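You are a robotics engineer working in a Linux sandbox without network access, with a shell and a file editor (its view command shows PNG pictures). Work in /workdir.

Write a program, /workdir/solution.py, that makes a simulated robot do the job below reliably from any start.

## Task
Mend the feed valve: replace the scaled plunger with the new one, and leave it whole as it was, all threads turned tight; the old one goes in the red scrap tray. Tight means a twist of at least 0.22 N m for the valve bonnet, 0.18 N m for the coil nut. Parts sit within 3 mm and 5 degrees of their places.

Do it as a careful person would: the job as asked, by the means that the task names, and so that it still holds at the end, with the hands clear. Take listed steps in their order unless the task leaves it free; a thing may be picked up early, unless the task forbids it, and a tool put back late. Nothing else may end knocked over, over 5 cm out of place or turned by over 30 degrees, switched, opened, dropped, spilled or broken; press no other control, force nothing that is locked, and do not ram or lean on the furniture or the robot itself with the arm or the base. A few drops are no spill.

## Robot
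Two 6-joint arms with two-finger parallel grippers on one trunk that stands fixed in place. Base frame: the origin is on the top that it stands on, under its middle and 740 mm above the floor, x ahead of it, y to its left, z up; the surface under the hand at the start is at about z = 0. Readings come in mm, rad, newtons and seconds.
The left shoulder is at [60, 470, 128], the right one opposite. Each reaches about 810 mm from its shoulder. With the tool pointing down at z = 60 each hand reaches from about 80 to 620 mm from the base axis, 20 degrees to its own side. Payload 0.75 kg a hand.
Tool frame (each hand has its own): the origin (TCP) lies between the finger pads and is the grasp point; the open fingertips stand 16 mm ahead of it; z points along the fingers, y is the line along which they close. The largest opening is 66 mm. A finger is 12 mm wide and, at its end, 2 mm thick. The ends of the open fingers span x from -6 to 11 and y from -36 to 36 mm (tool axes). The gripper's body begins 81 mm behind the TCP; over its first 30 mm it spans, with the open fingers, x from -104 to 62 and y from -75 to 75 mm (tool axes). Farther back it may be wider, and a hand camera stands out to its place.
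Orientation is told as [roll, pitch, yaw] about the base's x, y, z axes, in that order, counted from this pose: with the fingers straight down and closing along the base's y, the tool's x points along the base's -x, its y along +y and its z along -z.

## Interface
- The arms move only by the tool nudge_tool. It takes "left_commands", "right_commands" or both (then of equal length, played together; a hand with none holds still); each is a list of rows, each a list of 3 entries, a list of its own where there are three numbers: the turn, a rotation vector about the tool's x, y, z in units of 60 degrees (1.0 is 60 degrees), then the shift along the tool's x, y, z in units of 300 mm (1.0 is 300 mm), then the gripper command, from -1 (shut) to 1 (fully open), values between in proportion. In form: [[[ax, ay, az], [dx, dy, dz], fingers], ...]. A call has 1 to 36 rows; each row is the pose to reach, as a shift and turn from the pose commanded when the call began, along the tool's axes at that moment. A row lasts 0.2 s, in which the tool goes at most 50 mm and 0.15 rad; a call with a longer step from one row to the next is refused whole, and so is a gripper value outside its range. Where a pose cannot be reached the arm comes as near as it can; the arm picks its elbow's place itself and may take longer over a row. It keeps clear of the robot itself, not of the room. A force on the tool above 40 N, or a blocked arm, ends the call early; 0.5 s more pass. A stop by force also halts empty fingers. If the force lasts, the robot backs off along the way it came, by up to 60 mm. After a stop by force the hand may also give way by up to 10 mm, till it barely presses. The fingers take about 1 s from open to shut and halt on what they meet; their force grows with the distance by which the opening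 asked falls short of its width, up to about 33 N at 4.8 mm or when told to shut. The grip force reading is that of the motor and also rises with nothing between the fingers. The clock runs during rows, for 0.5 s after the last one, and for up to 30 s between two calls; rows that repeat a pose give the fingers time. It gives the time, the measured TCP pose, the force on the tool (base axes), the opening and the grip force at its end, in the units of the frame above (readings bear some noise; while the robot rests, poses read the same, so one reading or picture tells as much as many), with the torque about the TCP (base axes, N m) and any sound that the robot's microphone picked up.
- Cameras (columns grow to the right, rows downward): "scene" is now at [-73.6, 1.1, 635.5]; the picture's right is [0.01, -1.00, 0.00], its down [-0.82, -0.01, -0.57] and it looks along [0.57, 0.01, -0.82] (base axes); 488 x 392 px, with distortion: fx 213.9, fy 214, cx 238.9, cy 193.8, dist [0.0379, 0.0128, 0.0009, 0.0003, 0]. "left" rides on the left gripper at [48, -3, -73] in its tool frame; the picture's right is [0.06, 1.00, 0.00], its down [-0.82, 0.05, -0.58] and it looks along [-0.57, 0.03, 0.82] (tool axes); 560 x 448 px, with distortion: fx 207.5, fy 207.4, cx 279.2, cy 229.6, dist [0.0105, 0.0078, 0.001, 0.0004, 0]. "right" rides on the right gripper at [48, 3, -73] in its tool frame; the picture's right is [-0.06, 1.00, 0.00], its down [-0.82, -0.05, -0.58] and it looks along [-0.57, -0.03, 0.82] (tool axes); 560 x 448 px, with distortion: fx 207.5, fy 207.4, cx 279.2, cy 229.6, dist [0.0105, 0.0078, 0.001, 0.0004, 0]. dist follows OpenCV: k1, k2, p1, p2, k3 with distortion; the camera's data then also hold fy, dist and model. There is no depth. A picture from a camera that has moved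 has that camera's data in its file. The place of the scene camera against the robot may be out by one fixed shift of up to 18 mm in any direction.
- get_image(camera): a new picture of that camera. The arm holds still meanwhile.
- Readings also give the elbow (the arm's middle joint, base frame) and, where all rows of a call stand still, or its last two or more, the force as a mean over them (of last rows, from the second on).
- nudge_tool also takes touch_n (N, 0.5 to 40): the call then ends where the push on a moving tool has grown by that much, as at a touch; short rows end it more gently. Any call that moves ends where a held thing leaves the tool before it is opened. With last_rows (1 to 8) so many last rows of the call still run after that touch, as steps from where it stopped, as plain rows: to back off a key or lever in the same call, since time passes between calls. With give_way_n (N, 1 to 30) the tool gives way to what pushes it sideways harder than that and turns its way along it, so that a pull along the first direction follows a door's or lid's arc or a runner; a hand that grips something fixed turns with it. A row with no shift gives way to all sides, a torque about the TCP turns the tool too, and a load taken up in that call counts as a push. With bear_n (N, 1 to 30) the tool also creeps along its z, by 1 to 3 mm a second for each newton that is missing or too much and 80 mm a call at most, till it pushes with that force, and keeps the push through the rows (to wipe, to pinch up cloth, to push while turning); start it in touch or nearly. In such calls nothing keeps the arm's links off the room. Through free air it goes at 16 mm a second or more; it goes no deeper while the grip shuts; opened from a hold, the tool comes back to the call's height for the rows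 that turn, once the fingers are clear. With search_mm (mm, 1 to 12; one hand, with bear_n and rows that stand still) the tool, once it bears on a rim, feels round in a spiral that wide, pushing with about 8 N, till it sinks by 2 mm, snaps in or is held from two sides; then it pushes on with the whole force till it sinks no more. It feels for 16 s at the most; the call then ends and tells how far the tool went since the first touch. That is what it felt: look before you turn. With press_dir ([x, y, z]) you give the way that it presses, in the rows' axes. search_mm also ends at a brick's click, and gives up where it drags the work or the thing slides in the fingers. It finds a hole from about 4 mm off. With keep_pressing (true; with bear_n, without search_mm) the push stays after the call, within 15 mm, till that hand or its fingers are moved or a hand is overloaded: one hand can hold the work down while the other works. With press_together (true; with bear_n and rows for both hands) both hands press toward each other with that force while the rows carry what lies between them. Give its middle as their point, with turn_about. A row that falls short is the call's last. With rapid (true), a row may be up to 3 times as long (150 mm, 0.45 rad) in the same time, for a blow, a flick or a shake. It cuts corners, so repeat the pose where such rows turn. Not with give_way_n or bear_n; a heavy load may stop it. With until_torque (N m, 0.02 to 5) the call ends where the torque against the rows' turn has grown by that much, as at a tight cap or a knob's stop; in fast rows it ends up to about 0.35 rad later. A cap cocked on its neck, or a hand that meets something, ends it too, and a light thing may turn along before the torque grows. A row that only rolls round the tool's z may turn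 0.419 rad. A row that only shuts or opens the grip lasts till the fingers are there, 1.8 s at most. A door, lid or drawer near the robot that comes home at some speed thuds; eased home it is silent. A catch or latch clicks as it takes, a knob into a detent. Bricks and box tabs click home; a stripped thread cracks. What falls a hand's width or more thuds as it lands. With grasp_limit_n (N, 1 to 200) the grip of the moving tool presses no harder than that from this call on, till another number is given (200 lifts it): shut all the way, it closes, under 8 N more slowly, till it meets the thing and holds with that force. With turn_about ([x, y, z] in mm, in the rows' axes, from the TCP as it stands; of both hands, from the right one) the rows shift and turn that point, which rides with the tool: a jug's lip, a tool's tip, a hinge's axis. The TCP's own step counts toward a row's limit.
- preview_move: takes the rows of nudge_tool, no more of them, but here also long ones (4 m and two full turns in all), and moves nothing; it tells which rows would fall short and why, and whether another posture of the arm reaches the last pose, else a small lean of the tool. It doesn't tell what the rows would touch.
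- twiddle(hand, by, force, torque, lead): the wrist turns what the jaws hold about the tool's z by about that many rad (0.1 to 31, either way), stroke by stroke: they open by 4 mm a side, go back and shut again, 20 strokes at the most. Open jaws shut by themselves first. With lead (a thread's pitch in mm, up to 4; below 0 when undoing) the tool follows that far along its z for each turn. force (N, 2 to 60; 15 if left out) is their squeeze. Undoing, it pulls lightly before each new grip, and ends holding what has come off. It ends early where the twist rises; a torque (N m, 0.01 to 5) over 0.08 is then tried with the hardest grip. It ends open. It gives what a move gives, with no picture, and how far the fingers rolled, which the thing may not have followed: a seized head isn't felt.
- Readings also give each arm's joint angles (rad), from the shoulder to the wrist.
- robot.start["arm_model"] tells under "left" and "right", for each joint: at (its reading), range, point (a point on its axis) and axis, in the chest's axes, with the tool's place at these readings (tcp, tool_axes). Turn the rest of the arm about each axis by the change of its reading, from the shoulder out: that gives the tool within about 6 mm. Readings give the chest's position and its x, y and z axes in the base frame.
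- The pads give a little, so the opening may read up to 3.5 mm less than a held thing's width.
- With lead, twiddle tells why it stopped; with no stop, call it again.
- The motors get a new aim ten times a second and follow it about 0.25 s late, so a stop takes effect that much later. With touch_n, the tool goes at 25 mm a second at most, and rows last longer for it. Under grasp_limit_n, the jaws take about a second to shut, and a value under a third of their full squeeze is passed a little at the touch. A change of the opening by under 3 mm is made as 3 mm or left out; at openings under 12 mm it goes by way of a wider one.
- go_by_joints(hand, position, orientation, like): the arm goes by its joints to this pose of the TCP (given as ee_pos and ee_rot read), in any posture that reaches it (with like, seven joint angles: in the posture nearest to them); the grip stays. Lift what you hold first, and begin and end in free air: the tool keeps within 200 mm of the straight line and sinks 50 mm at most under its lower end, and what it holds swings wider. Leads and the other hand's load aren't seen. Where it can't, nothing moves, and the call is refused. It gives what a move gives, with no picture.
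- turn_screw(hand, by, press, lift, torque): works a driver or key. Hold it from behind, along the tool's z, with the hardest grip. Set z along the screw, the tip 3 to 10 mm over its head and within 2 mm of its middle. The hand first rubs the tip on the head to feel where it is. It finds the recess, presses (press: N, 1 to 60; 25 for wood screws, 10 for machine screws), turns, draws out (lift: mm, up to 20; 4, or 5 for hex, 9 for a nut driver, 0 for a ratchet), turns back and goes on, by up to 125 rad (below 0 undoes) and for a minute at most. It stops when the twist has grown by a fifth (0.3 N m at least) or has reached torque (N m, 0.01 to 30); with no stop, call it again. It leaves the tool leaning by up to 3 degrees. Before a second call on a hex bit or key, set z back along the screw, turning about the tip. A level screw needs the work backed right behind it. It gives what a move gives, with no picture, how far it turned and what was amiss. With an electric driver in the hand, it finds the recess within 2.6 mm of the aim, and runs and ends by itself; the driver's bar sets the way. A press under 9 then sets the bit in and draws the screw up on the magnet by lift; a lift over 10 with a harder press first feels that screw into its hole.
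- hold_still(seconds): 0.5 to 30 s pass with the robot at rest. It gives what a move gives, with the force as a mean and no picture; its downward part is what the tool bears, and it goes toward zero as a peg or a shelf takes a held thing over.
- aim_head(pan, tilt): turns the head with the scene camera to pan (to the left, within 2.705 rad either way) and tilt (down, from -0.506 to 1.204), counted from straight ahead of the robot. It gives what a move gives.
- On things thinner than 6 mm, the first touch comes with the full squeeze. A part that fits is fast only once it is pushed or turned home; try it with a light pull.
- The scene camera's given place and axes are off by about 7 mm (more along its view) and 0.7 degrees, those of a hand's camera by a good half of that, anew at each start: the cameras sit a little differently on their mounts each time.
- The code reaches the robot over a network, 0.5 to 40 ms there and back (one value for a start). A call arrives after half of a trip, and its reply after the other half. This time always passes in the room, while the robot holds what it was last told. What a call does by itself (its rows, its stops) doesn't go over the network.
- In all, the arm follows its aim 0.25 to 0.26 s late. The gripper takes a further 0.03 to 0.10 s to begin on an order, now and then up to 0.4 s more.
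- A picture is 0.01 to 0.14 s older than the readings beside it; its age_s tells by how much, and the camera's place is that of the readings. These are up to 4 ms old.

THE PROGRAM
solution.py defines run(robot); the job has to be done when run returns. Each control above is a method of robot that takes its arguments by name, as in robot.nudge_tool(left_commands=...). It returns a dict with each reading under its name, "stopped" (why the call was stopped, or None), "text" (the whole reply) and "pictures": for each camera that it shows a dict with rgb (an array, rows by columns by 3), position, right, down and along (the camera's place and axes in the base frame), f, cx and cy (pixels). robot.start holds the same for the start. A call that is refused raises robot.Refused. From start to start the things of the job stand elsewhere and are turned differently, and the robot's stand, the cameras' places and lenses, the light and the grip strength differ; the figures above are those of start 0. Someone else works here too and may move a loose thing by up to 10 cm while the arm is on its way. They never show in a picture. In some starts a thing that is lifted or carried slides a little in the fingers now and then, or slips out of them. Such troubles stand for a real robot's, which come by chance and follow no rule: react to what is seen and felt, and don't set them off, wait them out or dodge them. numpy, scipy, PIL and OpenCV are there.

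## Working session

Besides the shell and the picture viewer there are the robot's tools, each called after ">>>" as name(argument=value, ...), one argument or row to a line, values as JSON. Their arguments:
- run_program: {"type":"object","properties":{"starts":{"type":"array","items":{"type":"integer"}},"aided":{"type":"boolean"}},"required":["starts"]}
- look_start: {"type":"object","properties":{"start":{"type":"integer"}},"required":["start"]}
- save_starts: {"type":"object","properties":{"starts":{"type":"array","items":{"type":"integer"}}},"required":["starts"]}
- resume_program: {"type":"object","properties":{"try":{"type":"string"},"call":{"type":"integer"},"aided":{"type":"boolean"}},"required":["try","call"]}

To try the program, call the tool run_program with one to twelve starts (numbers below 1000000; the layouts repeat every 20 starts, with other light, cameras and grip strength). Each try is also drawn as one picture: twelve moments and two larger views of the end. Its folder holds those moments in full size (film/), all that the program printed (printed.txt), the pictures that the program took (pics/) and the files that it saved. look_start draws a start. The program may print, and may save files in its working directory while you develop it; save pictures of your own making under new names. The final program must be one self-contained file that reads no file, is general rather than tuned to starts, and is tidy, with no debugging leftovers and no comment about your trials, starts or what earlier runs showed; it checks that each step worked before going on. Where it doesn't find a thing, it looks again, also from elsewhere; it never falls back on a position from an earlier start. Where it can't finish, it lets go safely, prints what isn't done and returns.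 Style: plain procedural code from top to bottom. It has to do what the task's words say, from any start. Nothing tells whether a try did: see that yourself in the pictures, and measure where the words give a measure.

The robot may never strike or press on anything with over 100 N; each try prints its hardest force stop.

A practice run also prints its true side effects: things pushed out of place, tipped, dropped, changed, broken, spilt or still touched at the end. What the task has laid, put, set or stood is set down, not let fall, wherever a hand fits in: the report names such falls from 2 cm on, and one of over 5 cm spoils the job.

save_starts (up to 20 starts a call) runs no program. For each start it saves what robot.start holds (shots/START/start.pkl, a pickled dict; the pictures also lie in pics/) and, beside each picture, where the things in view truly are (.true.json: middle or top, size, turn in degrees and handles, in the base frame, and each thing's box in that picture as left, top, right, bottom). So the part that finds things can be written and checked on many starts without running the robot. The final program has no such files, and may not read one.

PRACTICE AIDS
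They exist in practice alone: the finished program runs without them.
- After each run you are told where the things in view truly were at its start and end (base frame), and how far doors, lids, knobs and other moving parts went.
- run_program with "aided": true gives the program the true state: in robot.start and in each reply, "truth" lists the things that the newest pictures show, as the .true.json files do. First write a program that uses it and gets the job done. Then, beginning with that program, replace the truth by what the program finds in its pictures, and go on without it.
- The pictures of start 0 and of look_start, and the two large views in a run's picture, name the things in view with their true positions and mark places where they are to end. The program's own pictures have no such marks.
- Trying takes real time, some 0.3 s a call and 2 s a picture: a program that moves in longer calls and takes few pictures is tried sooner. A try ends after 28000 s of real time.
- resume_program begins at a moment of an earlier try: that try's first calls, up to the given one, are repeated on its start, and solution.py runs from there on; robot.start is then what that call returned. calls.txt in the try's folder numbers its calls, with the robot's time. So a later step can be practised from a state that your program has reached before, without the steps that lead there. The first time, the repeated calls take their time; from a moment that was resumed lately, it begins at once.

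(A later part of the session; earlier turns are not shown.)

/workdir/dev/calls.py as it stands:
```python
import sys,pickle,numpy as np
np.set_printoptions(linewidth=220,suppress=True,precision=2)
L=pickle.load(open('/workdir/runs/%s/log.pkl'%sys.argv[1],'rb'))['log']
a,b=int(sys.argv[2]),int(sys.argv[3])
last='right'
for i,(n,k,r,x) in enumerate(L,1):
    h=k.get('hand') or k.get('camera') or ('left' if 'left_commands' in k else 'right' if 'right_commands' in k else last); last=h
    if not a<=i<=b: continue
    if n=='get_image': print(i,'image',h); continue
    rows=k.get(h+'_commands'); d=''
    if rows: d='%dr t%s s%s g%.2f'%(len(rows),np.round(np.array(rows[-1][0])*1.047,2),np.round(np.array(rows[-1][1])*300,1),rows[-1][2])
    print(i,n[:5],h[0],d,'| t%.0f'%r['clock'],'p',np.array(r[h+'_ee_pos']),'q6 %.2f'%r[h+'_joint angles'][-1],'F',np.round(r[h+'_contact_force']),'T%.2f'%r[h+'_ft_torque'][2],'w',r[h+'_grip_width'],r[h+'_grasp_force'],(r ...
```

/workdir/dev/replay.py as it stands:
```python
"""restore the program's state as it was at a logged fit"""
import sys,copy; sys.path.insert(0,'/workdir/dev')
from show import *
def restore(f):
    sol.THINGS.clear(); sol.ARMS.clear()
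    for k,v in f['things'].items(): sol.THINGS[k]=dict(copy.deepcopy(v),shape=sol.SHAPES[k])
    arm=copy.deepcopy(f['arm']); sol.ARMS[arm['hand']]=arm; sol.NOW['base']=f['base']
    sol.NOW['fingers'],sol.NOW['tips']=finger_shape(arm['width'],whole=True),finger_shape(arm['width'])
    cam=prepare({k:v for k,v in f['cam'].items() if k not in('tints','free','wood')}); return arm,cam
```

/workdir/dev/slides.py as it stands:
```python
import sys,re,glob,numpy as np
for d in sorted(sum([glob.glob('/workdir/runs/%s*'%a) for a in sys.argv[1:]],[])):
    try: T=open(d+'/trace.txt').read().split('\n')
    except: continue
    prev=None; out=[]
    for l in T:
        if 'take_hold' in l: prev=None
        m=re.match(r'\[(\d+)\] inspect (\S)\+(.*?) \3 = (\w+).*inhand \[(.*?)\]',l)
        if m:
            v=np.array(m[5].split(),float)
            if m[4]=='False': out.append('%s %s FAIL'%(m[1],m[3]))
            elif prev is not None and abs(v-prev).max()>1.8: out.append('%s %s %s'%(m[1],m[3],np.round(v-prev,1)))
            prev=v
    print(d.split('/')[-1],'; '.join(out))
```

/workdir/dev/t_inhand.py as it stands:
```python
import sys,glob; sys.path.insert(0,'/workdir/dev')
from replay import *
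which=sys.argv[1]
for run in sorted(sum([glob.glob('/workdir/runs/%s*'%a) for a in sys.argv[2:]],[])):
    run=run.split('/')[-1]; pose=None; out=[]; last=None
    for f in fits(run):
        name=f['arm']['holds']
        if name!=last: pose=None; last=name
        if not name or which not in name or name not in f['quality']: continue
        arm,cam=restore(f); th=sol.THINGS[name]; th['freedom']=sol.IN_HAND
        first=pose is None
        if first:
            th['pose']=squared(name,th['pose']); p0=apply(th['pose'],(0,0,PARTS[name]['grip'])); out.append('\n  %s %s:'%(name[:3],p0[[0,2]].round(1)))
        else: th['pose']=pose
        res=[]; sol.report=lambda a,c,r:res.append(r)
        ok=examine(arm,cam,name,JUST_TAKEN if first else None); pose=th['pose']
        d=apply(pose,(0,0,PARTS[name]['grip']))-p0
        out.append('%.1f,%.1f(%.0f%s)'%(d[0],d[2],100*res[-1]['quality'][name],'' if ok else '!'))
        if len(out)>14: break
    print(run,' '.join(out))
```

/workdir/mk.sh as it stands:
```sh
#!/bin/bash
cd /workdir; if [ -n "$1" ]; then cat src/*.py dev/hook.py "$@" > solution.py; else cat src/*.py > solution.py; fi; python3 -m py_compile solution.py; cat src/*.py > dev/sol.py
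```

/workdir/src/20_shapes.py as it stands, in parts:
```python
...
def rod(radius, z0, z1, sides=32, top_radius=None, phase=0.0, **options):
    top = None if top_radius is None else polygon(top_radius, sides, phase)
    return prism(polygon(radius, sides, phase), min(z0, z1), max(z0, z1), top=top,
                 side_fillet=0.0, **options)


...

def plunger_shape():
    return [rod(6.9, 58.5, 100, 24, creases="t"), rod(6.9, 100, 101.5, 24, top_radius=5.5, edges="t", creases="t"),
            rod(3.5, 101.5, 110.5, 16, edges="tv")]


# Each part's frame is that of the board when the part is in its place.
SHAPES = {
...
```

```bash
cd /workdir && python3 - <<'E'
p='src/20_shapes.py'; s=open(p).read()
a=s.index('def plunger_shape'); b=s.index('# Each part\'s frame')
s=s[:a]+'''def plunger_shape():
    return [rod(5.2, 58.5, 60.7, 24, top_radius=6.9, edges="b"), rod(6.9, 60.7, 100, 24, creases="t"),
            rod(6.9, 100, 101.5, 24, top_radius=5.5, edges="t", creases="t"), rod(3.8, 101.5, 109.2, 16, edges="tv")]


'''+s[b:]
open(p,'w').write(s)
E
./mk.sh dev/full.py; timeout 400 python3 dev/t_inhand.py "plunger" 027 029 | paste - - - | cut -c1-220
```

```text
027_start10 	  old [ 3.5 -0.2]: -1.0,-2.6(69) -1.1,-2.6(72) -1.1,-2.5(71) 	  new [3.9 0.5]: -0.3,-0.2(69) -0.3,-0.3(86) -0.3,-0.4(87) -0.3,-0.4(81) -0.3,-0.5(90)
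027_start11 	  old [ 1.8 -0.5]: 0.2,0.1(47) -1.2,-1.9(70) -1.2,-1.9(72) 	  new [3.7 0.4]: -0.2,-0.1(66) -0.1,-0.2(91)
027_start18 	  old [ 5.  -0.2]: -1.1,-2.0(71) -1.1,-2.0(75) -1.2,-2.5(78) 	  new [ 1.9 -0.1]: -1.4,-0.6(80) -1.3,-0.6(93) -1.3,-0.6(84) -1.3,-0.8(91) 0.1,1.7(82)
027_start3 	  old [ 3.4 -0.1]: -0.1,-0.0(45) -1.4,-1.3(70) -1.5,-1.3(71) 	  new [4.2 0.2]: -0.1,-0.2(55) -0.1,-0.4(83) -0.1,-0.2(79) -0.0,-0.2(76) 0.0,-0.0(91)
027_start4 	  old [4.4 0.2]: -0.9,-0.3(55) -0.9,-1.1(69) -1.0,-1.6(73) 	  new [ 2.1 -1.4]: 0.2,0.1(72) 0.2,0.0(89) 0.2,0.0(87) 0.2,0.0(94) 0.3,0.2(94)
027_start5 	  old [ 4.  -0.4]: -1.3,-1.1(65) -1.3,-1.1(73) -1.4,-1.1(76) 	  new [3.9 0.8]: -0.1,-0.1(67) -0.1,-0.2(85)
027_start6 	  old [ 1.6 -4.1]: -1.1,-0.4(70) -1.1,-0.6(82) -1.2,-0.6(82) 	  new [ 3.3 -0.5]: 0.7,0.1(50) 0.7,0.1(73) 0.7,0.1(82) 0.7,0.0(70) 0.7,-0.1(85) 0.7,-0.2(77) 0.8,-0.1(84) 0.8,0.1(76) 0.8,-0.0(83) 0.8,-0.0(70)
027_start9 	  old [ 2.7 -0.2]: -1.6,-1.1(64) -1.6,-1.2(75) -1.6,-1.3(78) 	  new [ 3.9 -0.4]: -0.8,-0.3(65) -0.9,-0.6(83) -0.8,-0.7(84) -0.8,-0.7(81) -0.7,-0.8(85)
029_start5 	  old [4.5 0.5]: 0.2,-0.0(64) 0.2,0.0(73) 0.2,-0.0(83) 	  new [ 4. -1.]: -0.0,-0.0(74) -0.0,-0.1(89) -0.0,-0.2(79) 0.0,-0.1(81) 0.0,0.0(86)
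```

>>> run_program(
  starts=[6,11,12,13,14,15,16,17,19],
)

```text
start 6: the program ran to its end; ended at 517 s after 325 calls; force stops 0; side effects: none; picture: runs/030_start6/film.png
truly, at the start (base frame, mm): new plunger middle [275.0, 2.0, 38.0], turned 3.0 degrees; valve coil middle [360.0, -20.0, 101.0], turned -90.0 degrees; coil washer middle [355.0, -20.0, 126.0], turned -90.0 degrees; valve bonnet middle [355.0, -20.0, 102.0], turned -90.0 degrees; coil nut middle [355.0, -20.0, 137.0], turned -90.0 degrees; red scrap tray top [405.0, 190.0, 16.0], turned -180.0 degrees; feed valve body middle [355.0, -20.0, 43.0], turned -90.0 degrees; red scrap tray middle [405.0, 190.0, 26.0], turned -90.0 degrees; valve kit board middle [355.0, -20.0, 14.0], turned -90.0 degrees; valve leaflet middle [646.0, 189.0, 133.0], turned -90.0 degrees; red plug middle [224.0, 438.0, 7.0], turned -90.0 degrees; red lead middle [381.0, 451.0, 3.0]; red plug middle [224.0, 462.0, 7.0], turned -90.0 degrees
truly, at the end (base frame, mm): new plunger middle [359.0, -15.0, 84.0], turned -12.0 degrees; valve coil middle [286.0, -240.0, 34.0], turned -90.0 degrees; coil washer middle [388.0, -150.0, 16.0], turned -89.0 degrees; valve bonnet middle [358.0, -15.0, 102.0], turned 14.0 degrees; coil nut middle [266.0, -150.0, 19.0], turned 124.0 degrees; scaled plunger middle [410.0, 193.0, 42.0], turned -89.0 degrees; red scrap tray top [409.0, 194.0, 16.0], turned 180.0 degrees; feed valve body middle [358.0, -15.0, 43.0], turned -90.0 degrees; valve kit board middle [358.0, -16.0, 14.0], turned -90.0 degrees; red scrap tray middle [409.0, 194.0, 26.0], turned -90.0 degrees; red plug middle [224.0, 438.0, 7.0], turned -90.0 degrees; red plug middle [224.0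, 462.0, 7.0], turned -90.0 degrees; yellow plug middle [224.0, 485.0, 7.0], turned -90.0 degrees; yellow plug middle [224.0, 509.0, 7.0], turned -90.0 degrees; red lead middle [381.0, 451.0, 3.0]; green plug middle [224.0, 532.0, 7.0], turned -90.0 degrees
FAILED the bonnet is not seen on the valve ['mend', 'move_part', 'install', 'screw_on', 'tighten', 'new_stroke', 'straddle']

start 11: the program ran to its end; ended at 805 s after 512 calls; force stops 0; side effects: none; picture: runs/030_start11/film.png
truly, at the start (base frame, mm): new plunger middle [324.0, -271.0, 38.0], turned -117.0 degrees; valve coil middle [360.0, -20.0, 101.0], turned -90.0 degrees; coil washer middle [355.0, -20.0, 126.0], turned -90.0 degrees; valve bonnet middle [355.0, -20.0, 102.0], turned -90.0 degrees; coil nut middle [355.0, -20.0, 137.0], turned -90.0 degrees; red scrap tray top [405.0, 190.0, 16.0], turned -180.0 degrees; red scrap tray middle [405.0, 190.0, 26.0], turned -90.0 degrees; feed valve body middle [355.0, -20.0, 43.0], turned -90.0 degrees; valve kit board middle [355.0, -20.0, 14.0], turned -90.0 degrees; valve leaflet middle [643.0, 187.0, 133.0], turned -89.0 degrees; red plug middle [224.0, 438.0, 7.0], turned -90.0 degrees; red lead middle [381.0, 450.0, 3.0]; red plug middle [224.0, 462.0, 7.0], turned -90.0 degrees; yellow plug middle [224.0, 485.0, 7.0], turned -90.0 degrees
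truly, at the end (base frame, mm): new plunger middle [354.0, -20.0, 84.0], turned -101.0 degrees; valve coil middle [360.0, -19.0, 101.0], turned -91.0 degrees; coil washer middle [356.0, -20.0, 126.0], turned -95.0 degrees; valve bonnet middle [355.0, -20.0, 102.0], turned 10.0 degrees; coil nut middle [355.0, -20.0, 137.0], turned 64.0 degrees; scaled plunger middle [407.0, 189.0, 42.0], turned -88.0 degrees; red scrap tray top [406.0, 189.0, 16.0], turned 180.0 degrees; red plug middle [224.0, 438.0, 7.0], turned -90.0 degrees; red scrap tray middle [406.0, 189.0, 26.0], turned -90.0 degrees; red plug middle [224.0, 462.0, 7.0], turned -90.0 degrees; blue work t-shirt middle [358.0, -558.0, 48.0], its own corners (two of the hem, then the upper outer ends) [[349.0, -465.0, 9.0], [377.0, -569.0, 6.0], [228.0, -478.0, 16.0], [417.0, -489.0, 5.0]], the middle of its top edge [325.0, -667.0, 9.0], 12% lying open; yellow plug middle [224.0, 485.0, 7.0], turned -90.0 degrees; red lead middle [381.0, 450.0, 3.0]; yellow plug middle [224.0, 509.0, 7.0], turned -90.0 degrees; white laundry tote middle [335.0, -566.0, 38.0], turned -180.0 degrees; green plug middle [224.0, 532.0, 7.0], turned -90.0 degrees
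bonnet: twist 0.63 N m, 0.0 mm above its place
  [416] STOPPED stopped in row 25 (right hand): the held thing left the tool; the commanded pose is now the measured one
  [439] STOPPED stopped in row 23 (right hand): the held thing left the tool; the commanded pose is now the measured one
nut: twist 0.46 N m, 0.0 mm above its place

start 12: the program ran to its end; ended at 747 s after 467 calls; force stops 0; side effects: none; picture: runs/030_start12/film.png
truly, at the start (base frame, mm): new plunger middle [237.0, -194.0, 38.0], turned 10.0 degrees; valve coil middle [360.0, -20.0, 101.0], turned -90.0 degrees; coil washer middle [355.0, -20.0, 126.0], turned -90.0 degrees; valve bonnet middle [355.0, -20.0, 102.0], turned -90.0 degrees; coil nut middle [355.0, -20.0, 137.0], turned -90.0 degrees; red scrap tray top [405.0, 190.0, 16.0], turned -180.0 degrees; red scrap tray middle [405.0, 190.0, 26.0], turned -90.0 degrees; feed valve body middle [355.0, -20.0, 43.0], turned -90.0 degrees; valve kit board middle [355.0, -20.0, 14.0], turned -90.0 degrees; valve leaflet middle [644.0, 183.0, 133.0], turned -90.0 degrees; red plug middle [224.0, 438.0, 7.0], turned -90.0 degrees; red lead middle [381.0, 450.0, 3.0]; red plug middle [224.0, 462.0, 7.0], turned -90.0 degrees; blue work t-shirt middle [358.0, -558.0, 48.0], its own corners (two of the hem, then the upper outer ends) [[349.0, -465.0, 9.0], [377.0, -569.0, 6.0], [228.0, -478.0, 16.0], [417.0, -489.0, 5.0]], the middle of its top edge [325.0, -667.0, 9.0], 12% lying open
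truly, at the end (base frame, mm): valve coil middle [359.0, -21.0, 101.0], turned -91.0 degrees; coil washer middle [355.0, -20.0, 126.0], turned -95.0 degrees; valve bonnet middle [355.0, -20.0, 102.0], turned 14.0 degrees; coil nut middle [355.0, -20.0, 137.0], turned -5.0 degrees; scaled plunger middle [406.0, 189.0, 42.0], turned -90.0 degrees; red scrap tray top [405.0, 190.0, 16.0], turned 180.0 degrees; red plug middle [224.0, 438.0, 7.0], turned -90.0 degrees; red plug middle [224.0, 462.0, 7.0], turned -90.0 degrees; yellow plug middle [224.0, 485.0, 7.0], turned -90.0 degrees; red scrap tray middle [405.0, 190.0, 26.0], turned -90.0 degrees; yellow plug middle [224.0, 509.0, 7.0], turned -90.0 degrees; red lead middle [381.0, 450.0, 3.0]; green plug middle [224.0, 532.0, 7.0], turned -90.0 degrees; yellow lead middle [381.0, 498.0, 3.0]; green plug middle [224.0, 556.0, 7.0], turned -90.0 degrees; blue work t-shirt middle [358.0, -558.0, 48.0], its own corners (two of the hem, then the upper outer ends) [[349.0, -465.0, 9.0], [377.0, -569.0, 6.0], [228.0, -478.0, 16.0], [417.0, -489.0, 5.0]], the middle of its top edge [325.0, -667.0, 9.0], 12% lying open
bonnet: twist 0.48 N m, 0.0 mm above its place
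nut: twist 0.38 N m, 0.0 mm above its place

start 13: the program ran to its end; ended at 825 s after 543 calls; force stops 0; side effects: none; picture: runs/030_start13/film.png
truly, at the start (base frame, mm): new plunger middle [267.0, -120.0, 38.0], turned -152.0 degrees; valve coil middle [360.0, -20.0, 101.0], turned -90.0 degrees; coil washer middle [355.0, -20.0, 126.0], turned -90.0 degrees; valve bonnet middle [355.0, -20.0, 102.0], turned -90.0 degrees; coil nut middle [355.0, -20.0, 137.0], turned -90.0 degrees; red scrap tray top [405.0, 190.0, 16.0], turned -180.0 degrees; red scrap tray middle [405.0, 190.0, 26.0], turned -90.0 degrees; feed valve body middle [355.0, -20.0, 43.0], turned -90.0 degrees; valve kit board middle [355.0, -20.0, 14.0], turned -90.0 degrees; valve leaflet middle [637.0, 195.0, 133.0], turned -90.0 degrees; red plug middle [224.0, 438.0, 7.0], turned -90.0 degrees; red lead middle [381.0, 451.0, 3.0]; red plug middle [224.0, 462.0, 7.0], turned -90.0 degrees; yellow plug middle [224.0, 485.0, 7.0], turned -90.0 degrees
truly, at the end (base frame, mm): new plunger middle [356.0, -19.0, 84.0], turned -155.0 degrees; valve coil middle [359.0, -20.0, 101.0], turned -91.0 degrees; coil washer middle [354.0, -20.0, 126.0], turned -94.0 degrees; valve bonnet middle [355.0, -20.0, 102.0], turned 18.0 degrees; coil nut middle [355.0, -20.0, 137.0], turned 23.0 degrees; scaled plunger middle [406.0, 188.0, 42.0], turned -90.0 degrees; red scrap tray top [405.0, 190.0, 16.0], turned -180.0 degrees; red plug middle [224.0, 438.0, 7.0], turned -90.0 degrees; red plug middle [224.0, 462.0, 7.0], turned -90.0 degrees; red scrap tray middle [405.0, 190.0, 26.0], turned -90.0 degrees; yellow plug middle [224.0, 485.0, 7.0], turned -90.0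 degrees; red lead middle [381.0, 451.0, 3.0]; yellow plug middle [224.0, 509.0, 7.0], turned -90.0 degrees; yellow lead middle [381.0, 498.0, 3.0]; green plug middle [224.0, 532.0, 7.0], turned -90.0 degrees; blue work t-shirt middle [358.0, -558.0, 48.0], its own corners (two of the hem, then the upper outer ends) [[349.0, -465.0, 9.0], [377.0, -568.0, 6.0], [228.0, -477.0, 16.0], [417.0, -489.0, 5.0]], the middle of its top edge [326.0, -667.0, 9.0], 12% lying open
bonnet: twist 0.52 N m, 0.0 mm above its place
  [489] STOPPED stopped in row 33 (right hand): the held thing left the tool; the commanded pose is now the measured one
nut: twist 0.38 N m, 0.0 mm above its place

start 14: the program ran to its end; ended at 751 s after 486 calls; force stops 0; side effects: none; picture: runs/030_start14/film.png
truly, at the start (base frame, mm): new plunger middle [269.0, -181.0, 38.0], turned 12.0 degrees; valve coil middle [360.0, -20.0, 101.0], turned -90.0 degrees; coil washer middle [355.0, -20.0, 126.0], turned -90.0 degrees; valve bonnet middle [355.0, -20.0, 102.0], turned -90.0 degrees; coil nut middle [355.0, -20.0, 137.0], turned -90.0 degrees; red scrap tray top [405.0, 190.0, 16.0], turned -180.0 degrees; feed valve body middle [355.0, -20.0, 43.0], turned -90.0 degrees; red scrap tray middle [405.0, 190.0, 26.0], turned -90.0 degrees; valve kit board middle [355.0, -20.0, 14.0], turned -90.0 degrees; valve leaflet middle [645.0, 225.0, 133.0], turned -89.0 degrees; red plug middle [224.0, 438.0, 7.0], turned -90.0 degrees; red lead middle [381.0, 450.0, 3.0]; red plug middle [224.0, 462.0, 7.0], turned -90.0 degrees; yellow plug middle [224.0, 485.0, 7.0], turned -90.0 degrees; yellow lead middle [381.0, 498.0, 3.0]
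truly, at the end (base frame, mm): new plunger middle [355.0, -19.0, 84.0], turned 13.0 degrees; valve coil middle [359.0, -20.0, 101.0], turned -92.0 degrees; coil washer middle [356.0, -19.0, 126.0], turned -92.0 degrees; valve bonnet middle [355.0, -19.0, 102.0], turned 20.0 degrees; coil nut middle [355.0, -19.0, 137.0], turned 68.0 degrees; scaled plunger middle [406.0, 188.0, 42.0], turned -89.0 degrees; red scrap tray top [406.0, 190.0, 16.0], turned 180.0 degrees; red plug middle [224.0, 438.0, 7.0], turned -90.0 degrees; red plug middle [224.0, 462.0, 7.0], turned -90.0 degrees; yellow plug middle [224.0, 485.0, 7.0], turned -90.0 degrees; red scrap tray middle [406.0, 190.0, 26.0], turned -90.0 degrees; yellow plug middle [224.0, 509.0, 7.0], turned -90.0 degrees; red lead middle [381.0, 450.0, 3.0]; green plug middle [224.0, 532.0, 7.0], turned -90.0 degrees; blue work t-shirt middle [358.0, -558.0, 48.0], its own corners (two of the hem, then the upper outer ends) [[349.0, -465.0, 9.0], [377.0, -569.0, 6.0], [228.0, -478.0, 16.0], [417.0, -489.0, 5.0]], the middle of its top edge [325.0, -667.0, 9.0], 12% lying open; yellow lead middle [381.0, 498.0, 3.0]
  [299] STOPPED stopped in row 1 (right hand): the held thing left the tool; the commanded pose is now the measured one
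bonnet: twist 0.41 N m, 0.0 mm above its place
  [437] STOPPED stopped in row 2 (right hand): the held thing left the tool; the commanded pose is now the measured one
nut: twist 0.38 N m, 0.0 mm above its place

start 15: the program ran to its end; ended at 945 s after 580 calls; force stops 0; side effects: none; picture: runs/030_start15/film.png
truly, at the start (base frame, mm): new plunger middle [234.0, -204.0, 38.0], turned -115.0 degrees; valve coil middle [360.0, -20.0, 101.0], turned -90.0 degrees; coil washer middle [355.0, -20.0, 126.0], turned -90.0 degrees; valve bonnet middle [355.0, -20.0, 102.0], turned -90.0 degrees; coil nut middle [355.0, -20.0, 137.0], turned -90.0 degrees; red scrap tray top [405.0, 190.0, 16.0], turned -180.0 degrees; red scrap tray middle [405.0, 190.0, 26.0], turned -90.0 degrees; feed valve body middle [355.0, -20.0, 43.0], turned -90.0 degrees; valve kit board middle [355.0, -20.0, 14.0], turned -90.0 degrees; valve leaflet middle [637.0, 195.0, 133.0], turned -90.0 degrees; red plug middle [224.0, 438.0, 7.0], turned -90.0 degrees; red lead middle [381.0, 450.0, 3.0]; red plug middle [224.0, 462.0, 7.0], turned -90.0 degrees
truly, at the end (base frame, mm): new plunger middle [356.0, -19.0, 84.0], turned -115.0 degrees; valve coil middle [360.0, -19.0, 101.0], turned -91.0 degrees; coil washer middle [356.0, -19.0, 126.0], turned -95.0 degrees; valve bonnet middle [356.0, -18.0, 102.0], turned 15.0 degrees; coil nut middle [356.0, -18.0, 137.0], turned 53.0 degrees; scaled plunger middle [406.0, 190.0, 42.0], turned -89.0 degrees; red scrap tray top [406.0, 191.0, 16.0], turned 180.0 degrees; red plug middle [224.0, 438.0, 7.0], turned -90.0 degrees; red plug middle [224.0, 462.0, 7.0], turned -90.0 degrees; red scrap tray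 middle [406.0, 191.0, 26.0], turned -90.0 degrees; yellow plug middle [224.0, 485.0, 7.0], turned -90.0 degrees; blue work t-shirt middle [358.0, -558.0, 48.0], its own corners (two of the hem, then the upper outer ends) [[349.0, -465.0, 9.0], [377.0, -569.0, 6.0], [228.0, -478.0, 16.0], [417.0, -489.0, 5.0]], the middle of its top edge [325.0, -667.0, 9.0], 12% lying open; yellow plug middle [224.0, 509.0, 7.0], turned -90.0 degrees; red lead middle [381.0, 450.0, 3.0]; white laundry tote middle [335.0, -566.0, 38.0], turned -180.0 degrees; green plug middle [224.0, 532.0, 7.0], turned -90.0 degrees
  [302] STOPPED stopped in row 2 (right hand): the held thing left the tool; the commanded pose is now the measured one
bonnet: twist 0.61 N m, 0.0 mm above its place
  [453] STOPPED stopped in row 19 (right hand): the held thing left the tool; the commanded pose is now the measured one
  [477] STOPPED stopped in row 36 (right hand): the held thing left the tool; the commanded pose is now the measured one
  [501] STOPPED stopped in row 36 (right hand): the held thing left the tool; the commanded pose is now the measured one
  [523] STOPPED stopped in row 27 (right hand): the held thing left the tool; the commanded pose is now the measured one
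  [543] STOPPED stopped in row 27 (right hand): the held thing left the tool; the commanded pose is now the measured one
nut: twist 0.39 N m, 0.0 mm above its place

start 16: the program ran to its end; ended at 488 s after 313 calls; force stops 0; side effects: none; picture: runs/030_start16/film.png
truly, at the start (base frame, mm): new plunger middle [309.0, -280.0, 38.0], turned -71.0 degrees; valve coil middle [360.0, -20.0, 101.0], turned -90.0 degrees; coil washer middle [355.0, -20.0, 126.0], turned -90.0 degrees; valve bonnet middle [355.0, -20.0, 102.0], turned -90.0 degrees; coil nut middle [355.0, -20.0, 137.0], turned -90.0 degrees; red scrap tray top [405.0, 190.0, 16.0], turned -180.0 degrees; red scrap tray middle [405.0, 190.0, 26.0], turned -90.0 degrees; feed valve body middle [355.0, -20.0, 43.0], turned -90.0 degrees; valve kit board middle [355.0, -20.0, 14.0], turned -90.0 degrees; valve leaflet middle [648.0, 191.0, 133.0], turned -90.0 degrees; red lead middle [381.0, 451.0, 3.0]; red plug middle [224.0, 438.0, 7.0], turned -90.0 degrees; blue work t-shirt middle [358.0, -558.0, 48.0], its own corners (two of the hem, then the upper outer ends) [[349.0, -465.0, 9.0], [377.0, -568.0, 6.0], [228.0, -477.0, 16.0], [417.0, -489.0, 5.0]], the middle of its top edge [326.0, -667.0, 9.0], 12% lying open; red plug middle [224.0, 462.0, 7.0], turned -90.0 degrees
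truly, at the end (base frame, mm): new plunger middle [358.0, -15.0, 84.0], turned -55.0 degrees; valve coil middle [483.0, -150.0, 34.0], turned -90.0 degrees; coil washer middle [388.0, -150.0, 16.0], turned -88.0 degrees; valve bonnet middle [358.0, -15.0, 102.0], turned 15.0 degrees; coil nut middle [268.0, -149.0, 19.0], turned 125.0 degrees; scaled plunger middle [408.0, 194.0, 42.0], turned -89.0 degrees; red scrap tray top [408.0, 194.0, 16.0], turned 180.0 degrees; feed valve body middle [358.0, -15.0, 43.0], turned -90.0 degrees; valve kit board middle [357.0, -16.0, 14.0], turned -90.0 degrees; red scrap tray middle [408.0, 194.0, 26.0], turned -90.0 degrees; red plug middle [224.0, 438.0, 7.0], turned -90.0 degrees; red plug middle [224.0, 462.0, 7.0], turned -90.0 degrees; yellow plug middle [224.0, 485.0, 7.0], turned -90.0 degrees; red lead middle [381.0, 451.0, 3.0]; yellow plug middle [224.0, 509.0, 7.0], turned -90.0 degrees; yellow lead middle [381.0, 498.0, 3.0]
FAILED the bonnet is not seen on the valve ['mend', 'move_part', 'install', 'screw_on', 'tighten', 'new_stroke', 'straddle']

start 17: the program ran to its end; ended at 652 s after 420 calls; force stops 0; side effects: feed coil is still touched; picture: runs/030_start17/film.png
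truly, at the start (base frame, mm): new plunger middle [275.0, -202.0, 38.0], turned -17.0 degrees; valve coil middle [360.0, -20.0, 101.0], turned -90.0 degrees; coil washer middle [355.0, -20.0, 126.0], turned -90.0 degrees; valve bonnet middle [355.0, -20.0, 102.0], turned -90.0 degrees; coil nut middle [355.0, -20.0, 137.0], turned -90.0 degrees; red scrap tray top [405.0, 190.0, 16.0], turned -180.0 degrees; feed valve body middle [355.0, -20.0, 43.0], turned -90.0 degrees; valve kit board middle [355.0, -20.0, 14.0], turned -90.0 degrees; red scrap tray middle [405.0, 190.0, 26.0], turned -90.0 degrees; valve leaflet middle [637.0, 195.0, 133.0], turned -90.0 degrees; red plug middle [224.0, 438.0, 7.0], turned -90.0 degrees
truly, at the end (base frame, mm): new plunger middle [355.0, -20.0, 84.0], turned -17.0 degrees; valve coil middle [360.0, -20.0, 146.0], turned -91.0 degrees; coil washer middle [386.0, -245.0, 16.0], turned -89.0 degrees; valve bonnet middle [355.0, -20.0, 102.0], turned 2.0 degrees; coil nut middle [386.0, -154.0, 19.0], turned 130.0 degrees; scaled plunger middle [406.0, 189.0, 42.0], turned -89.0 degrees; red scrap tray top [405.0, 190.0, 16.0], turned 180.0 degrees; feed valve body middle [355.0, -20.0, 43.0], turned -91.0 degrees; valve kit board middle [355.0, -20.0, 14.0], turned -90.0 degrees; red scrap tray middle [405.0, 190.0, 26.0], turned -90.0 degrees; red plug middle [224.0, 438.0, 7.0], turned -90.0 degrees; red plug middle [224.0, 462.0, 7.0], turned -90.0 degrees; yellow plug middle [224.0, 485.0, 7.0], turned -90.0 degrees; yellow plug middle [224.0, 509.0, 7.0], turned -90.0 degrees; green plug middle [224.0, 532.0, 7.0], turned -90.0 degrees; red lead middle [381.0, 450.0, 3.0]
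  [273] STOPPED stopped in row 24 (right hand): the held thing left the tool; the commanded pose is now the measured one
bonnet: twist 0.51 N m, 0.0 mm above its place
FAILED the coil does not go into its place ['mend', 'move_part', 'install', 'put_on']

start 19: the program ran to its end; ended at 824 s after 512 calls; force stops 0; side effects: none; picture: runs/030_start19/film.png
truly, at the start (base frame, mm): new plunger middle [284.0, -179.0, 38.0], turned -109.0 degrees; valve coil middle [360.0, -20.0, 101.0], turned -90.0 degrees; coil washer middle [355.0, -20.0, 126.0], turned -90.0 degrees; valve bonnet middle [355.0, -20.0, 102.0], turned -90.0 degrees; coil nut middle [355.0, -20.0, 137.0], turned -90.0 degrees; red scrap tray top [405.0, 190.0, 16.0], turned -180.0 degrees; feed valve body middle [355.0, -20.0, 43.0], turned -90.0 degrees; valve kit board middle [355.0, -20.0, 14.0], turned -90.0 degrees; red scrap tray middle [405.0, 190.0, 26.0], turned -90.0 degrees; red plug middle [224.0, 438.0, 7.0], turned -90.0 degrees; valve leaflet middle [647.0, 160.0, 133.0], turned -90.0 degrees
truly, at the end (base frame, mm): new plunger middle [356.0, -20.0, 84.0], turned -94.0 degrees; valve coil middle [360.0, -20.0, 101.0], turned -91.0 degrees; coil washer middle [355.0, -20.0, 126.0], turned -94.0 degrees; valve bonnet middle [355.0, -20.0, 102.0], turned 10.0 degrees; coil nut middle [355.0, -20.0, 137.0], turned 64.0 degrees; scaled plunger middle [407.0, 190.0, 42.0], turned -89.0 degrees; red scrap tray top [406.0, 190.0, 16.0], turned 180.0 degrees; red plug middle [224.0, 438.0, 7.0], turned -90.0 degrees; red plug middle [224.0, 462.0, 7.0], turned -90.0 degrees; red scrap tray middle [406.0, 190.0, 26.0], turned -90.0 degrees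; yellow plug middle [224.0, 485.0, 7.0], turned -90.0 degrees; red lead middle [381.0, 450.0, 3.0]; yellow plug middle [224.0, 509.0, 7.0], turned -90.0 degrees; yellow lead middle [381.0, 498.0, 3.0]; green plug middle [224.0, 532.0, 7.0], turned -90.0 degrees; blue work t-shirt middle [358.0, -558.0, 48.0], its own corners (two of the hem, then the upper outer ends) [[349.0, -465.0, 9.0], [377.0, -569.0, 6.0], [228.0, -478.0, 16.0], [417.0, -489.0, 5.0]], the middle of its top edge [325.0, -667.0, 9.0], 12% lying open
  [97] STOPPED stopped in row 8 (right hand): the held thing left the tool; the commanded pose is now the measured one
the nut is not where it should be; looking for it
bonnet: twist 0.47 N m, 0.0 mm above its place
  [453] STOPPED stopped in row 31 (right hand): the held thing left the tool; the commanded pose is now the measured one
  [474] STOPPED stopped in row 23 (right hand): the held thing left the tool; the commanded pose is now the measured one
nut: twist 0.41 N m, 0.0 mm above its place
```

```bash
cd /workdir && tail -22 runs/030_start6/trace.txt | cut -c1-150; python3 dev/calls.py 030_start6 278 320 | cut -c1-190
```

```text
[255] inspect r+bonnet bonnet = True boa 1.00 bon 0.65 at [  15.7 -225.6   12.4] tilt [ 0.3 -0. ] inhand [-0.9  0.  -1.2]
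[255] take_hold r bonnet = True 41.1
[255] > install r+bonnet
[255] > put_on r+bonnet
[257] inspect r+bonnet bonnet = True boa 0.76 bod 0.59 bon 0.72 at [  14.3 -226.1  122.7] tilt [0.7 0.3] inhand [-0.9  0.1 -1. ]
[259] inspect r+bonnet bonnet = True boa 0.55 bod 0.66 bon 0.64 at [  0.2   0.  122.2] tilt [0.1 0.1] inhand [-0.9  0.1 -1. ]
[262] settle r+bonnet = None [-0.5 -0.1  1.3]
[263] inspect r+bonnet bonnet = True boa 0.52 bod 0.65 bon 0.67 at [  0.6   0.5 114.4] tilt [0.  0.1] inhand [-0.9  0.1 -1.3]
[274] settle r+bonnet = None [ 0.3 -0.4 -0.2]
[278] lower_in r+bonnet = True at [-0.5 -0.1 64.7] tilt [0.1 0. ] inhand [-0.9  0.1 -1.3]
[279] inspect r+bonnet bonnet = True boa 0.62 bod 0.67 bon 0.71 at [-0.9  0.  64.5] tilt [ 0.2 -0. ] inhand [-1.   0.  -1.2]
[279] > screw_on r+bonnet
[283] settle r = None [-0.  -0.8 -1. ]
[288] settle r = None [-0.3  0.7  0.2]
[293] settle r = None [ 0.2 -0.5 -0.6]
[300] settle r = None [-0.5  0.6 -0.4]
[316] screw_down r bonnet = 0.12 
[317] > withdraw r
[322] inspect r bonnet = False boa 0.31 bod 0.27 bon 0.34 at [-0.3  0.2 58. ] tilt [0. 0.]
[322] > withdraw r
[325] inspect r bonnet = False boa 0.23 bod 0.10 bon 0.24 at [-0.3  0.2 58. ] tilt [0. 0.]
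[325] check_on_valve r bonnet = None 
278 nudge r 7r t[-0.    0.   -0.01] s[ 0.3  0.3 13.4] g-1.00 | t428 p [355.6 -21.8  81.9] q6 0.95 F [1. 4. 7.] T-0.08 w 41.1 32.4 
279 image right
280 nudge r 8r t[-0.02  0.01  1.65] s[  1.5   2.3 -11.3] g-1.00 | t432 p [357.1 -20.9  81.5] q6 2.59 F [ 6.  7. -4.] T0.12 w 41.1 33.3 
281 nudge r 2r t[0. 0. 0.] s[0 0 0] g0.73 | t433 p [357.4 -20.1  81. ] q6 2.60 F [4. 7. 2.] T0.02 w 57.4 0.0 
282 nudge r 14r t[-0.    0.01  1.08] s[2.2 1.6 0.8] g0.73 | t437 p [358.  -19.5  81.4] q6 -2.58 F [ 1.  1. -1.] T-0.06 w 57.4 0.1 
283 nudge r 4r t[-0.01 -0.03  0.02] s[0.6 3.6 6. ] g0.73 | t438 p [357.5 -21.4  82.4] q6 -2.60 F [ -7. -10.  -2.] T-0.02 w 57.4 0.0 
284 nudge r 2r t[0. 0. 0.] s[0 0 0] g-1.00 | t440 p [357.6 -21.9  82.4] q6 -2.60 F [-4. -8. -1.] T0.05 w 41.1 32.3 
285 nudge r 22r t[-0.    0.01 -1.09] s[-1.2 -1.3 -7.2] g-1.00 | t445 p [357.2 -21.4  81. ] q6 2.59 F [-0.  1. -5.] T0.11 w 41.1 32.8 
286 nudge r 2r t[0. 0. 0.] s[0 0 0] g0.73 | t446 p [357.7 -21.   80.8] q6 2.59 F [1. 3. 1.] T-0.01 w 57.4 0.1 
287 nudge r 14r t[0.   0.01 1.08] s[ 1.4 -0.6  1.5] g0.73 | t450 p [358.  -20.1  81.5] q6 -2.58 F [3. 4. 0.] T-0.12 w 57.4 0.0 
288 nudge r 2r t[-0.02 -0.03  0.02] s[-1.5  4.7 11.3] g0.73 | t451 p [357.5 -22.5  79.7] q6 -2.59 F [-2. -3.  0.] T0.06 w 57.4 0.1 
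289 nudge r 2r t[0. 0. 0.] s[0 0 0] g-1.00 | t452 p [356.6 -22.5  78.9] q6 -2.59 F [-4. -4.  2.] T0.08 w 41.8 33.1 
290 nudge r 22r t[ 0.    0.02 -1.1 ] s[-0.6 -3.7 -9.6] g-1.00 | t457 p [357.2 -23.   77.8] q6 2.59 F [-3. -4. -8.] T0.17 w 41.4 31.5 
291 nudge r 2r t[0. 0. 0.] s[0 0 0] g0.73 | t459 p [357.6 -22.6  77.8] q6 2.59 F [ 2.  3. -0.] T0.01 w 57.4 0.1 
292 nudge r 14r t[-0.    0.    1.08] s[-0.2  1.6  2. ] g0.73 | t462 p [358.  -22.7  78.1] q6 -2.58 F [ 2.  2. -1.] T-0.10 w 57.4 0.0 
293 nudge r 2r t[-0.   -0.01  0.02] s[-2.2 -3.9  7.3] g0.73 | t464 p [356.9 -21.   78. ] q6 -2.58 F [-2. -4. -0.] T0.08 w 57.4 0.0 
294 nudge r 2r t[0. 0. 0.] s[0 0 0] g-1.00 | t465 p [356.8 -22.1  77.5] q6 -2.58 F [-1. -4.  1.] T0.10 w 41.8 32.8 
295 nudge r 22r t[-0.    0.01 -1.1 ] s[ 1.7  3.2 -7.8] g-1.00 | t466 p [356.9 -21.9  77.3] q6 -1.87 F [-1. -2. -1.] T-0.10 w 41.8 33.0 stopped in row 5 (right hand): the torque grew by the a
296 go_by r  | t467 p [356.9 -21.9  77.3] q6 -1.87 F [ 1.  1. -3.] T0.12 w 41.8 32.7 
297 nudge r 19r t[-0.    0.   -1.82] s[ 0.2  0.1 -0. ] g-1.00 | t472 p [357.3 -22.4  75.9] q6 2.59 F [ -4.  -7. -10.] T0.18 w 41.8 32.2 
298 nudge r 2r t[0. 0. 0.] s[0 0 0] g0.73 | t474 p [357.8 -21.9  75.8] q6 2.59 F [2. 4. 2.] T-0.03 w 57.0 0.0 
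299 nudge r 14r t[-0.    0.    1.08] s[0.2 0.4 2.3] g0.73 | t477 p [358.7 -21.   77.5] q6 -2.58 F [ 1.  0. -0.] T-0.06 w 57.0 0.1 
300 nudge r 2r t[-0.01 -0.02  0.02] s[-3.   1.1  9.1] g0.73 | t478 p [358.  -22.2  77.2] q6 -2.59 F [-2. -3.  2.] T0.09 w 57.0 0.0 
301 nudge r 2r t[0. 0. 0.] s[0 0 0] g-1.00 | t479 p [357.3 -22.3  76.3] q6 -2.58 F [4. 6. 8.] T0.05 w 42.2 32.6 
302 nudge r 36r t[0.03 0.01 1.74] s[ 1.9 -1.4 -9.6] g-1.00 | t485 p [357.3 -22.4  76. ] q6 -1.76 F [2. 5. 1.] T-0.17 w 42.2 32.7 stopped in row 18 (right hand): the torque grew by the amoun
303 go_by r  | t485 p [357.3 -22.3  76. ] q6 -1.76 F [ 3.  4. -1.] T0.00 w 42.2 32.9 
304 nudge r 2r t[ 0.   -0.    0.03] s[-1.1 -0.2 -0. ] g-1.00 | t486 p [357.2 -22.4  76. ] q6 -1.74 F [5. 6. 0.] T0.13 w 42.2 32.7 
305 nudge r 2r t[-0.    0.    0.03] s[1.1 0.2 0. ] g-1.00 | t487 p [357.3 -22.3  76. ] q6 -1.71 F [ 1.  1. -3.] T0.10 w 42.2 32.3 
306 nudge r 2r t[ 0.   -0.    0.03] s[ 0. -0. -0.] g-1.00 | t488 p [357.2 -22.3  76. ] q6 -1.68 F [ 1.  2. -2.] T0.15 w 42.2 32.2 
307 nudge r 2r t[ 0.   -0.    0.03] s[ 0. -0. -0.] g-1.00 | t489 p [357.2 -22.3  76. ] q6 -1.65 F [ 2.  2. -1.] T0.09 w 42.2 32.4 
308 nudge r 2r t[ 0.   -0.    0.03] s[ 0. -0. -0.] g-1.00 | t490 p [357.2 -22.3  76. ] q6 -1.62 F [ 2.  3. -2.] T0.12 w 42.2 32.9 
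309 nudge r 36r t[ 0.   -0.    1.73] s[ 0.2 -0.5 -0. ] g-1.00 | t498 p [352.8 -26.8  76.5] q6 0.11 F [ -9. -13.   1.] T0.16 w 38.1 33.2 
310 nudge r 36r t[ 0.   -0.    1.78] s[ 0.2 -0.1 -0. ] g-1.00 | t499 p [350.6 -27.   76.2] q6 0.23 F [0. 3. 2.] T-0.25 w 35.9 25.6 stopped in row 4 (right hand): the torque grew by the amoun
311 go_by r  | t500 p [350.6 -27.1  76.2] q6 0.23 F [ 2.  3. -1.] T0.01 w 35.9 32.0 
312 nudge r 2r t[ 0.   -0.    0.03] s[ 0. -0. -0.] g-1.00 | t501 p [350.2 -27.2  76.2] q6 0.25 F [ 1.  0. -1.] T0.29 w 35.5 31.3 
313 nudge r 2r t[-0.    0.    0.03] s[0.3 0.3 0. ] g-1.00 | t502 p [349.8 -27.3  76.1] q6 0.27 F [ 1.  0. -2.] T0.35 w 35.5 30.9 
314 nudge r 2r t[-0.    0.    0.03] s[0.5 0.3 0. ] g-1.00 | t503 p [348.2 -27.9  76.1] q6 0.30 F [2. 2. 1.] T0.65 w 34.4 27.6 
315 nudge r 2r t[-0.    0.01  0.03] s[ 1.5  1.3 -0. ] g-1.00 | t504 p [347.5 -28.   76.1] q6 0.32 F [ 1. -1. -2.] T0.83 w 34.4 27.1 
316 nudge r 2r t[-0.    0.    0.03] s[0.5 0.2 0. ] g-1.00 | t505 p [345.9 -28.1  76.4] q6 0.37 F [-3. -6. -4.] T0.12 w 31.8 32.4 
317 nudge r 2r t[0. 0. 0.] s[0 0 0] g0.73 | t507 p [346.1 -27.9  76.3] q6 0.37 F [2. 3. 1.] T-0.01 w 56.6 0.1 
318 nudge r 11r t[0.   0.02 0.  ] s[  5.5  -2.1 -87.4] g0.73 | t510 p [345.9 -27.1 170.5] q6 0.38 F [ -6. -12.  -4.] T0.10 w 56.6 0.0 
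319 nudge r 3r t[-0.01 -0.01  0.62] s[ 1.1 -0.8 -6.3] g0.73 | t511 p [345.6 -26.8 172.4] q6 0.99 F [-4. -7. -4.] T0.08 w 56.6 0.2 
320 nudge r 2r t[0. 0. 0.] s[0 0 0] g0.79 | t513 p [345.3 -27.6 174.3] q6 1.00 F [-4. -6. -2.] T-0.01 w 59.6 0.1 
```

```bash
cd /workdir && python3 dev/slides.py 026 027 029 030 | cut -c1-250; for r in 027_start5 027_start9 029_start5 030_start19; do echo $r; grep "r+nut nut\|take_hold r nut" runs/$r/trace.txt | head -8 | sed -E 's/inspect .* = (True|False).*(nut [0-9.]+) at/\2/' | cut -c1-120; done; python3 dev/calls.py 030_start19 92 98 | cut -c1-180; python3 dev/calls.py 027_start9 87 93 | cut -c1-180
```

```text
026_start1 143 coil [ 0.2 -0.   4.6]
026_start18 124 coil FAIL
026_start2 
026_start4 
026_start7 
026_start8 
027_start10 
027_start11 201 old plunger [ 1.5  0.  -3.3]; 220 new plunger [ 4.1  0.9 -4.7]
027_start18 128 coil [0. 0. 6.]; 213 new plunger [-2.6 -0.8  3.8]; 241 bonnet [-0.3  0.   2.6]
027_start3 
027_start4 
027_start5 228 new plunger [ 0.7  0.  -3.3]
027_start6 
027_start9 331 coil [0.  0.  2.3]
029_start5 106 nut [-0.4  0.3  4.8]; 158 washer [3.7 0.  2.4]; 177 coil [ 0.5  0.2 -1.9]; 227 bonnet [-4.  -0.1 -0.6]; 249 old plunger [5.1 0.5 1.9]; 291 bonnet [-3.   0.2  3.4]; 456 coil [ 2.4  0.  -4.1]; 486 washer [-1.  -0.1  2.1]; 566 nut [-4.5  
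030_start11 106 washer [ 2.   0.1 -3.3]; 126 coil [2.  0.  1.2]; 174 bonnet [-5.9 -0.1 -1.9]; 193 old plunger [ 4.3  0.6 -2.1]; 214 new plunger [ 0.9 -0.1  3.8]; 234 bonnet [-4.5  0.1 -0.3]; 291 coil [5.1 0.2 0.7]; 316 washer [-2.4  0.  -1.1]; 344 nu
030_start12 111 washer [ 3.6  0.  -1.7]; 174 bonnet [-3.5 -0.   3.2]; 196 old plunger [5.9 0.  3.2]; 217 new plunger [-1.7 -0.2 -4.1]; 239 bonnet [-3.6  0.3 -1.5]; 376 nut [-3.1  0.   1.3]
030_start13 199 bonnet [-5.9  0.  -0.6]; 219 old plunger [6.4 0.3 1.4]; 261 bonnet [-5.3  0.2 -1. ]; 351 coil [ 5.3 -0.2  2.2]; 411 nut [-2.9  0.   0.5]
030_start14 100 washer [4.4 0.1 2.1]; 118 coil [ 1.2  0.1 -3.6]; 163 bonnet [-5.3 -0.1  1.9]; 184 old plunger [ 3.1  0.5 -0.8]; 226 bonnet [-2.9  0.3  2.9]; 314 coil [ 3.2 -0.2 -1.9]; 376 nut [-3.2 -0.1 -0.4]
030_start15 100 washer [2.1 0.2 0.5]; 168 bonnet [-2.3 -0.2  1.6]; 189 old plunger [ 3.5  0.2 -1.8]; 238 bonnet [-4.9  0.1 -2.7]; 329 coil [4.6 0.  1.6]; 379 nut [-3.5 -0.1  3.8]
030_start16 120 washer [ 2.5  0.3 -2.4]; 139 coil [ 3.3  0.2 -0.5]; 184 bonnet [-4.   0.1 -0.5]; 252 bonnet [-3.  -0.1  0. ]
030_start17 100 washer [2.7 0.2 0.2]; 118 coil [ 1.4  0.1 -2.2]; 166 bonnet [-4.2 -0.3  0.6]; 186 old plunger [6.6 0.2 1.6]; 210 new plunger [-1.9  0.  -0.6]; 235 bonnet [-4.8  0.2 -2.5]; 329 coil [ 4.2 -0.3  3.3]
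030_start19 126 washer [ 3.6  0.1 -1.1]; 197 bonnet [-2.   0.3  0.6]; 261 bonnet [-3.3 -0.2  0.5]; 337 coil [ 3.1  0.1 -0.8]; 368 washer [-1.3  0.  -3.8]; 392 nut [-3.3  0.   0.8]
030_start6 112 washer [4.4 0.  1.3]; 188 bonnet [-2.6  0.1  0.7]; 207 old plunger [ 1.7  0.  -4.1]; 229 new plunger [1.4 0.1 5.1]; 255 bonnet [-4.8 -0.2 -3.3]
027_start5
[93] take_hold r nut = True 26.8
[94] nut 0.98 [ -0.   -0.3 136.7] tilt [-0.2  0.1] inhand [ 0.5 -0.2  0.5]
[97] nut 0.99 [ -0.9  -1.1 162.3] tilt [0.2 0.2] inhand [ 0.3 -0.2  0.7]
[101] nut 0.91 [ -90.9 -135.1   27.3] tilt [-0.2 -0.2] inhand [ 0.6 -0.2  0.1]
027_start9
[85] take_hold r nut = True 26.7
[86] nut 0.98 [  0.5   0.1 136.7] tilt [0.2 0.2] inhand [-1.1 -0.3  0.2]
[89] nut 0.98 [ -0.4  -0.7 160.6] tilt [0.1 0.3] inhand [-1.  -0.2 -0. ]
[93] > find_again r+nut nut
[105] take_hold r nut = True 26.0
[106] nut 0.93 [-121.6 -179.7   11.9] tilt [ 0.2 -0.1] inhand [-0.6 -0.3 -0.2]
[110] nut 0.96 [-118.9 -179.8   27.2] tilt [-0.1  0.1] inhand [-0.6 -0.3 -0. ]
[374] take_hold r nut = True 26.0
029_start5
[88] nut 0.96 [  0.2   0.4 136.8] tilt [-0.1  0. ] inhand [-0.4 -0.2 -1.1]
[88] take_hold r nut = True 26.8
[91] nut 0.99 [  1.1   2.  164.5] tilt [-0.2 -0.2] inhand [-0.3 -0.3 -1.1]
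[93] > find_again r+nut nut
[106] nut 0.68 [-164.4 -148.6    9.1] tilt [-0.  -0.1] inhand [-0.7 -0.   3.7]
[106] take_hold r nut = True 26.3
[108] > find_again r+nut nut
[140] nut 0.54 [-167.1 -149.5   12.1] tilt [0. 0.] inhand [-0.5 -0.1 -0.6]
030_start19
[91] nut 0.98 [  0.6   0.2 136.6] tilt [-0. -0.] inhand [ 0.1 -0.2 -0.6]
[91] take_hold r nut = True 26.8
[94] nut 1.00 [  0.8   0.7 161.9] tilt [-0.1 -0.1] inhand [ 0.1 -0.2 -0.6]
[98] > find_again r+nut nut
[110] nut 0.90 [  44.9 -134.7   11.8] tilt [0.  0.4] inhand [-0.4 -0.1  0.8]
[110] take_hold r nut = True 26.1
[114] nut 0.98 [  46.3 -133.6   27.3] tilt [-0.1 -0.2] inhand [-0.4 -0.1  0.8]
[392] nut 0.86 [  44.2 -136.5   11.7] tilt [0.  0.3] inhand [-0.5 -0.1  0.1]
92 nudge r 7r t[-0.    0.   -0.01] s[  1.1   0.6 -13.3] g-1.00 | t157 p [353.2 -22.8 170. ] q6 1.02 F [ -9. -12.  -6.] T-0.09 w 26.8 32.3 
93 nudge r 5r t[ 0. -0. -0.] s[  0.8   0.1 -14.3] g-1.00 | t159 p [353.8 -22.1 183.9] q6 1.02 F [-2. -2. -1.] T-0.11 w 26.8 33.0 
94 image right
95 nudge r 8r t[-0.02 -0.02  0.02] s[ -49.8 -133.8   -8.6] g-1.00 | t161 p [ 397.3 -153.2  180.6] q6 0.78 F [7. 9. 2.] T-0.11 w 26.8 33.3 
96 image right
97 nudge r 8r t[0.02 0.01 0.02] s[ -5.7  -9.3 141. ] g-1.00 | t164 p [ 399.4 -154.6   49.8] q6 0.77 F [1. 0. 0.] T-0.01 w 0.0 25.0 stopped in row 8 (right hand): the held thing lef
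98 go_by r  | t165 p [ 398.5 -155.4   49.7] q6 0.77 F [-5. -4. -2.] T0.00 w 0.0 25.6 
87 nudge r 7r t[ 0.02  0.01 -0.02] s[-0.3  0.2  1.7] g-1.00 | t147 p [352.2 -15.8 168.1] q6 1.02 F [-5. -8. -3.] T-0.07 w 26.7 33.2 
88 nudge r 5r t[ 0.  0. -0.] s[ -0.2   0.2 -13.5] g-1.00 | t148 p [351.8 -16.1 180.3] q6 1.02 F [ -9. -13.  -5.] T-0.04 w 26.7 32.7 
89 image right
90 nudge r 10r t[-0.   -0.    0.01] s[ 121.4 -180.4   -4.1] g-1.00 | t151 p [ 230.9 -194.8  176.5] q6 1.03 F [4. 4. 0.] T0.07 w 26.0 32.9 
91 image right
92 nudge r 8r t[ 0.01  0.01 -0.  ] s[  1.2  -6.5 135.9] g-1.00 | t153 p [ 231.6 -194.4   61.1] q6 1.03 F [1. 1. 2.] T-0.04 w 0.0 24.0 stopped in row 6 (right hand): the held thing 
93 go_by r  | t154 p [ 231.6 -194.5   61. ] q6 1.03 F [-0.  0. -1.] T-0.02 w 0.0 23.1 
```

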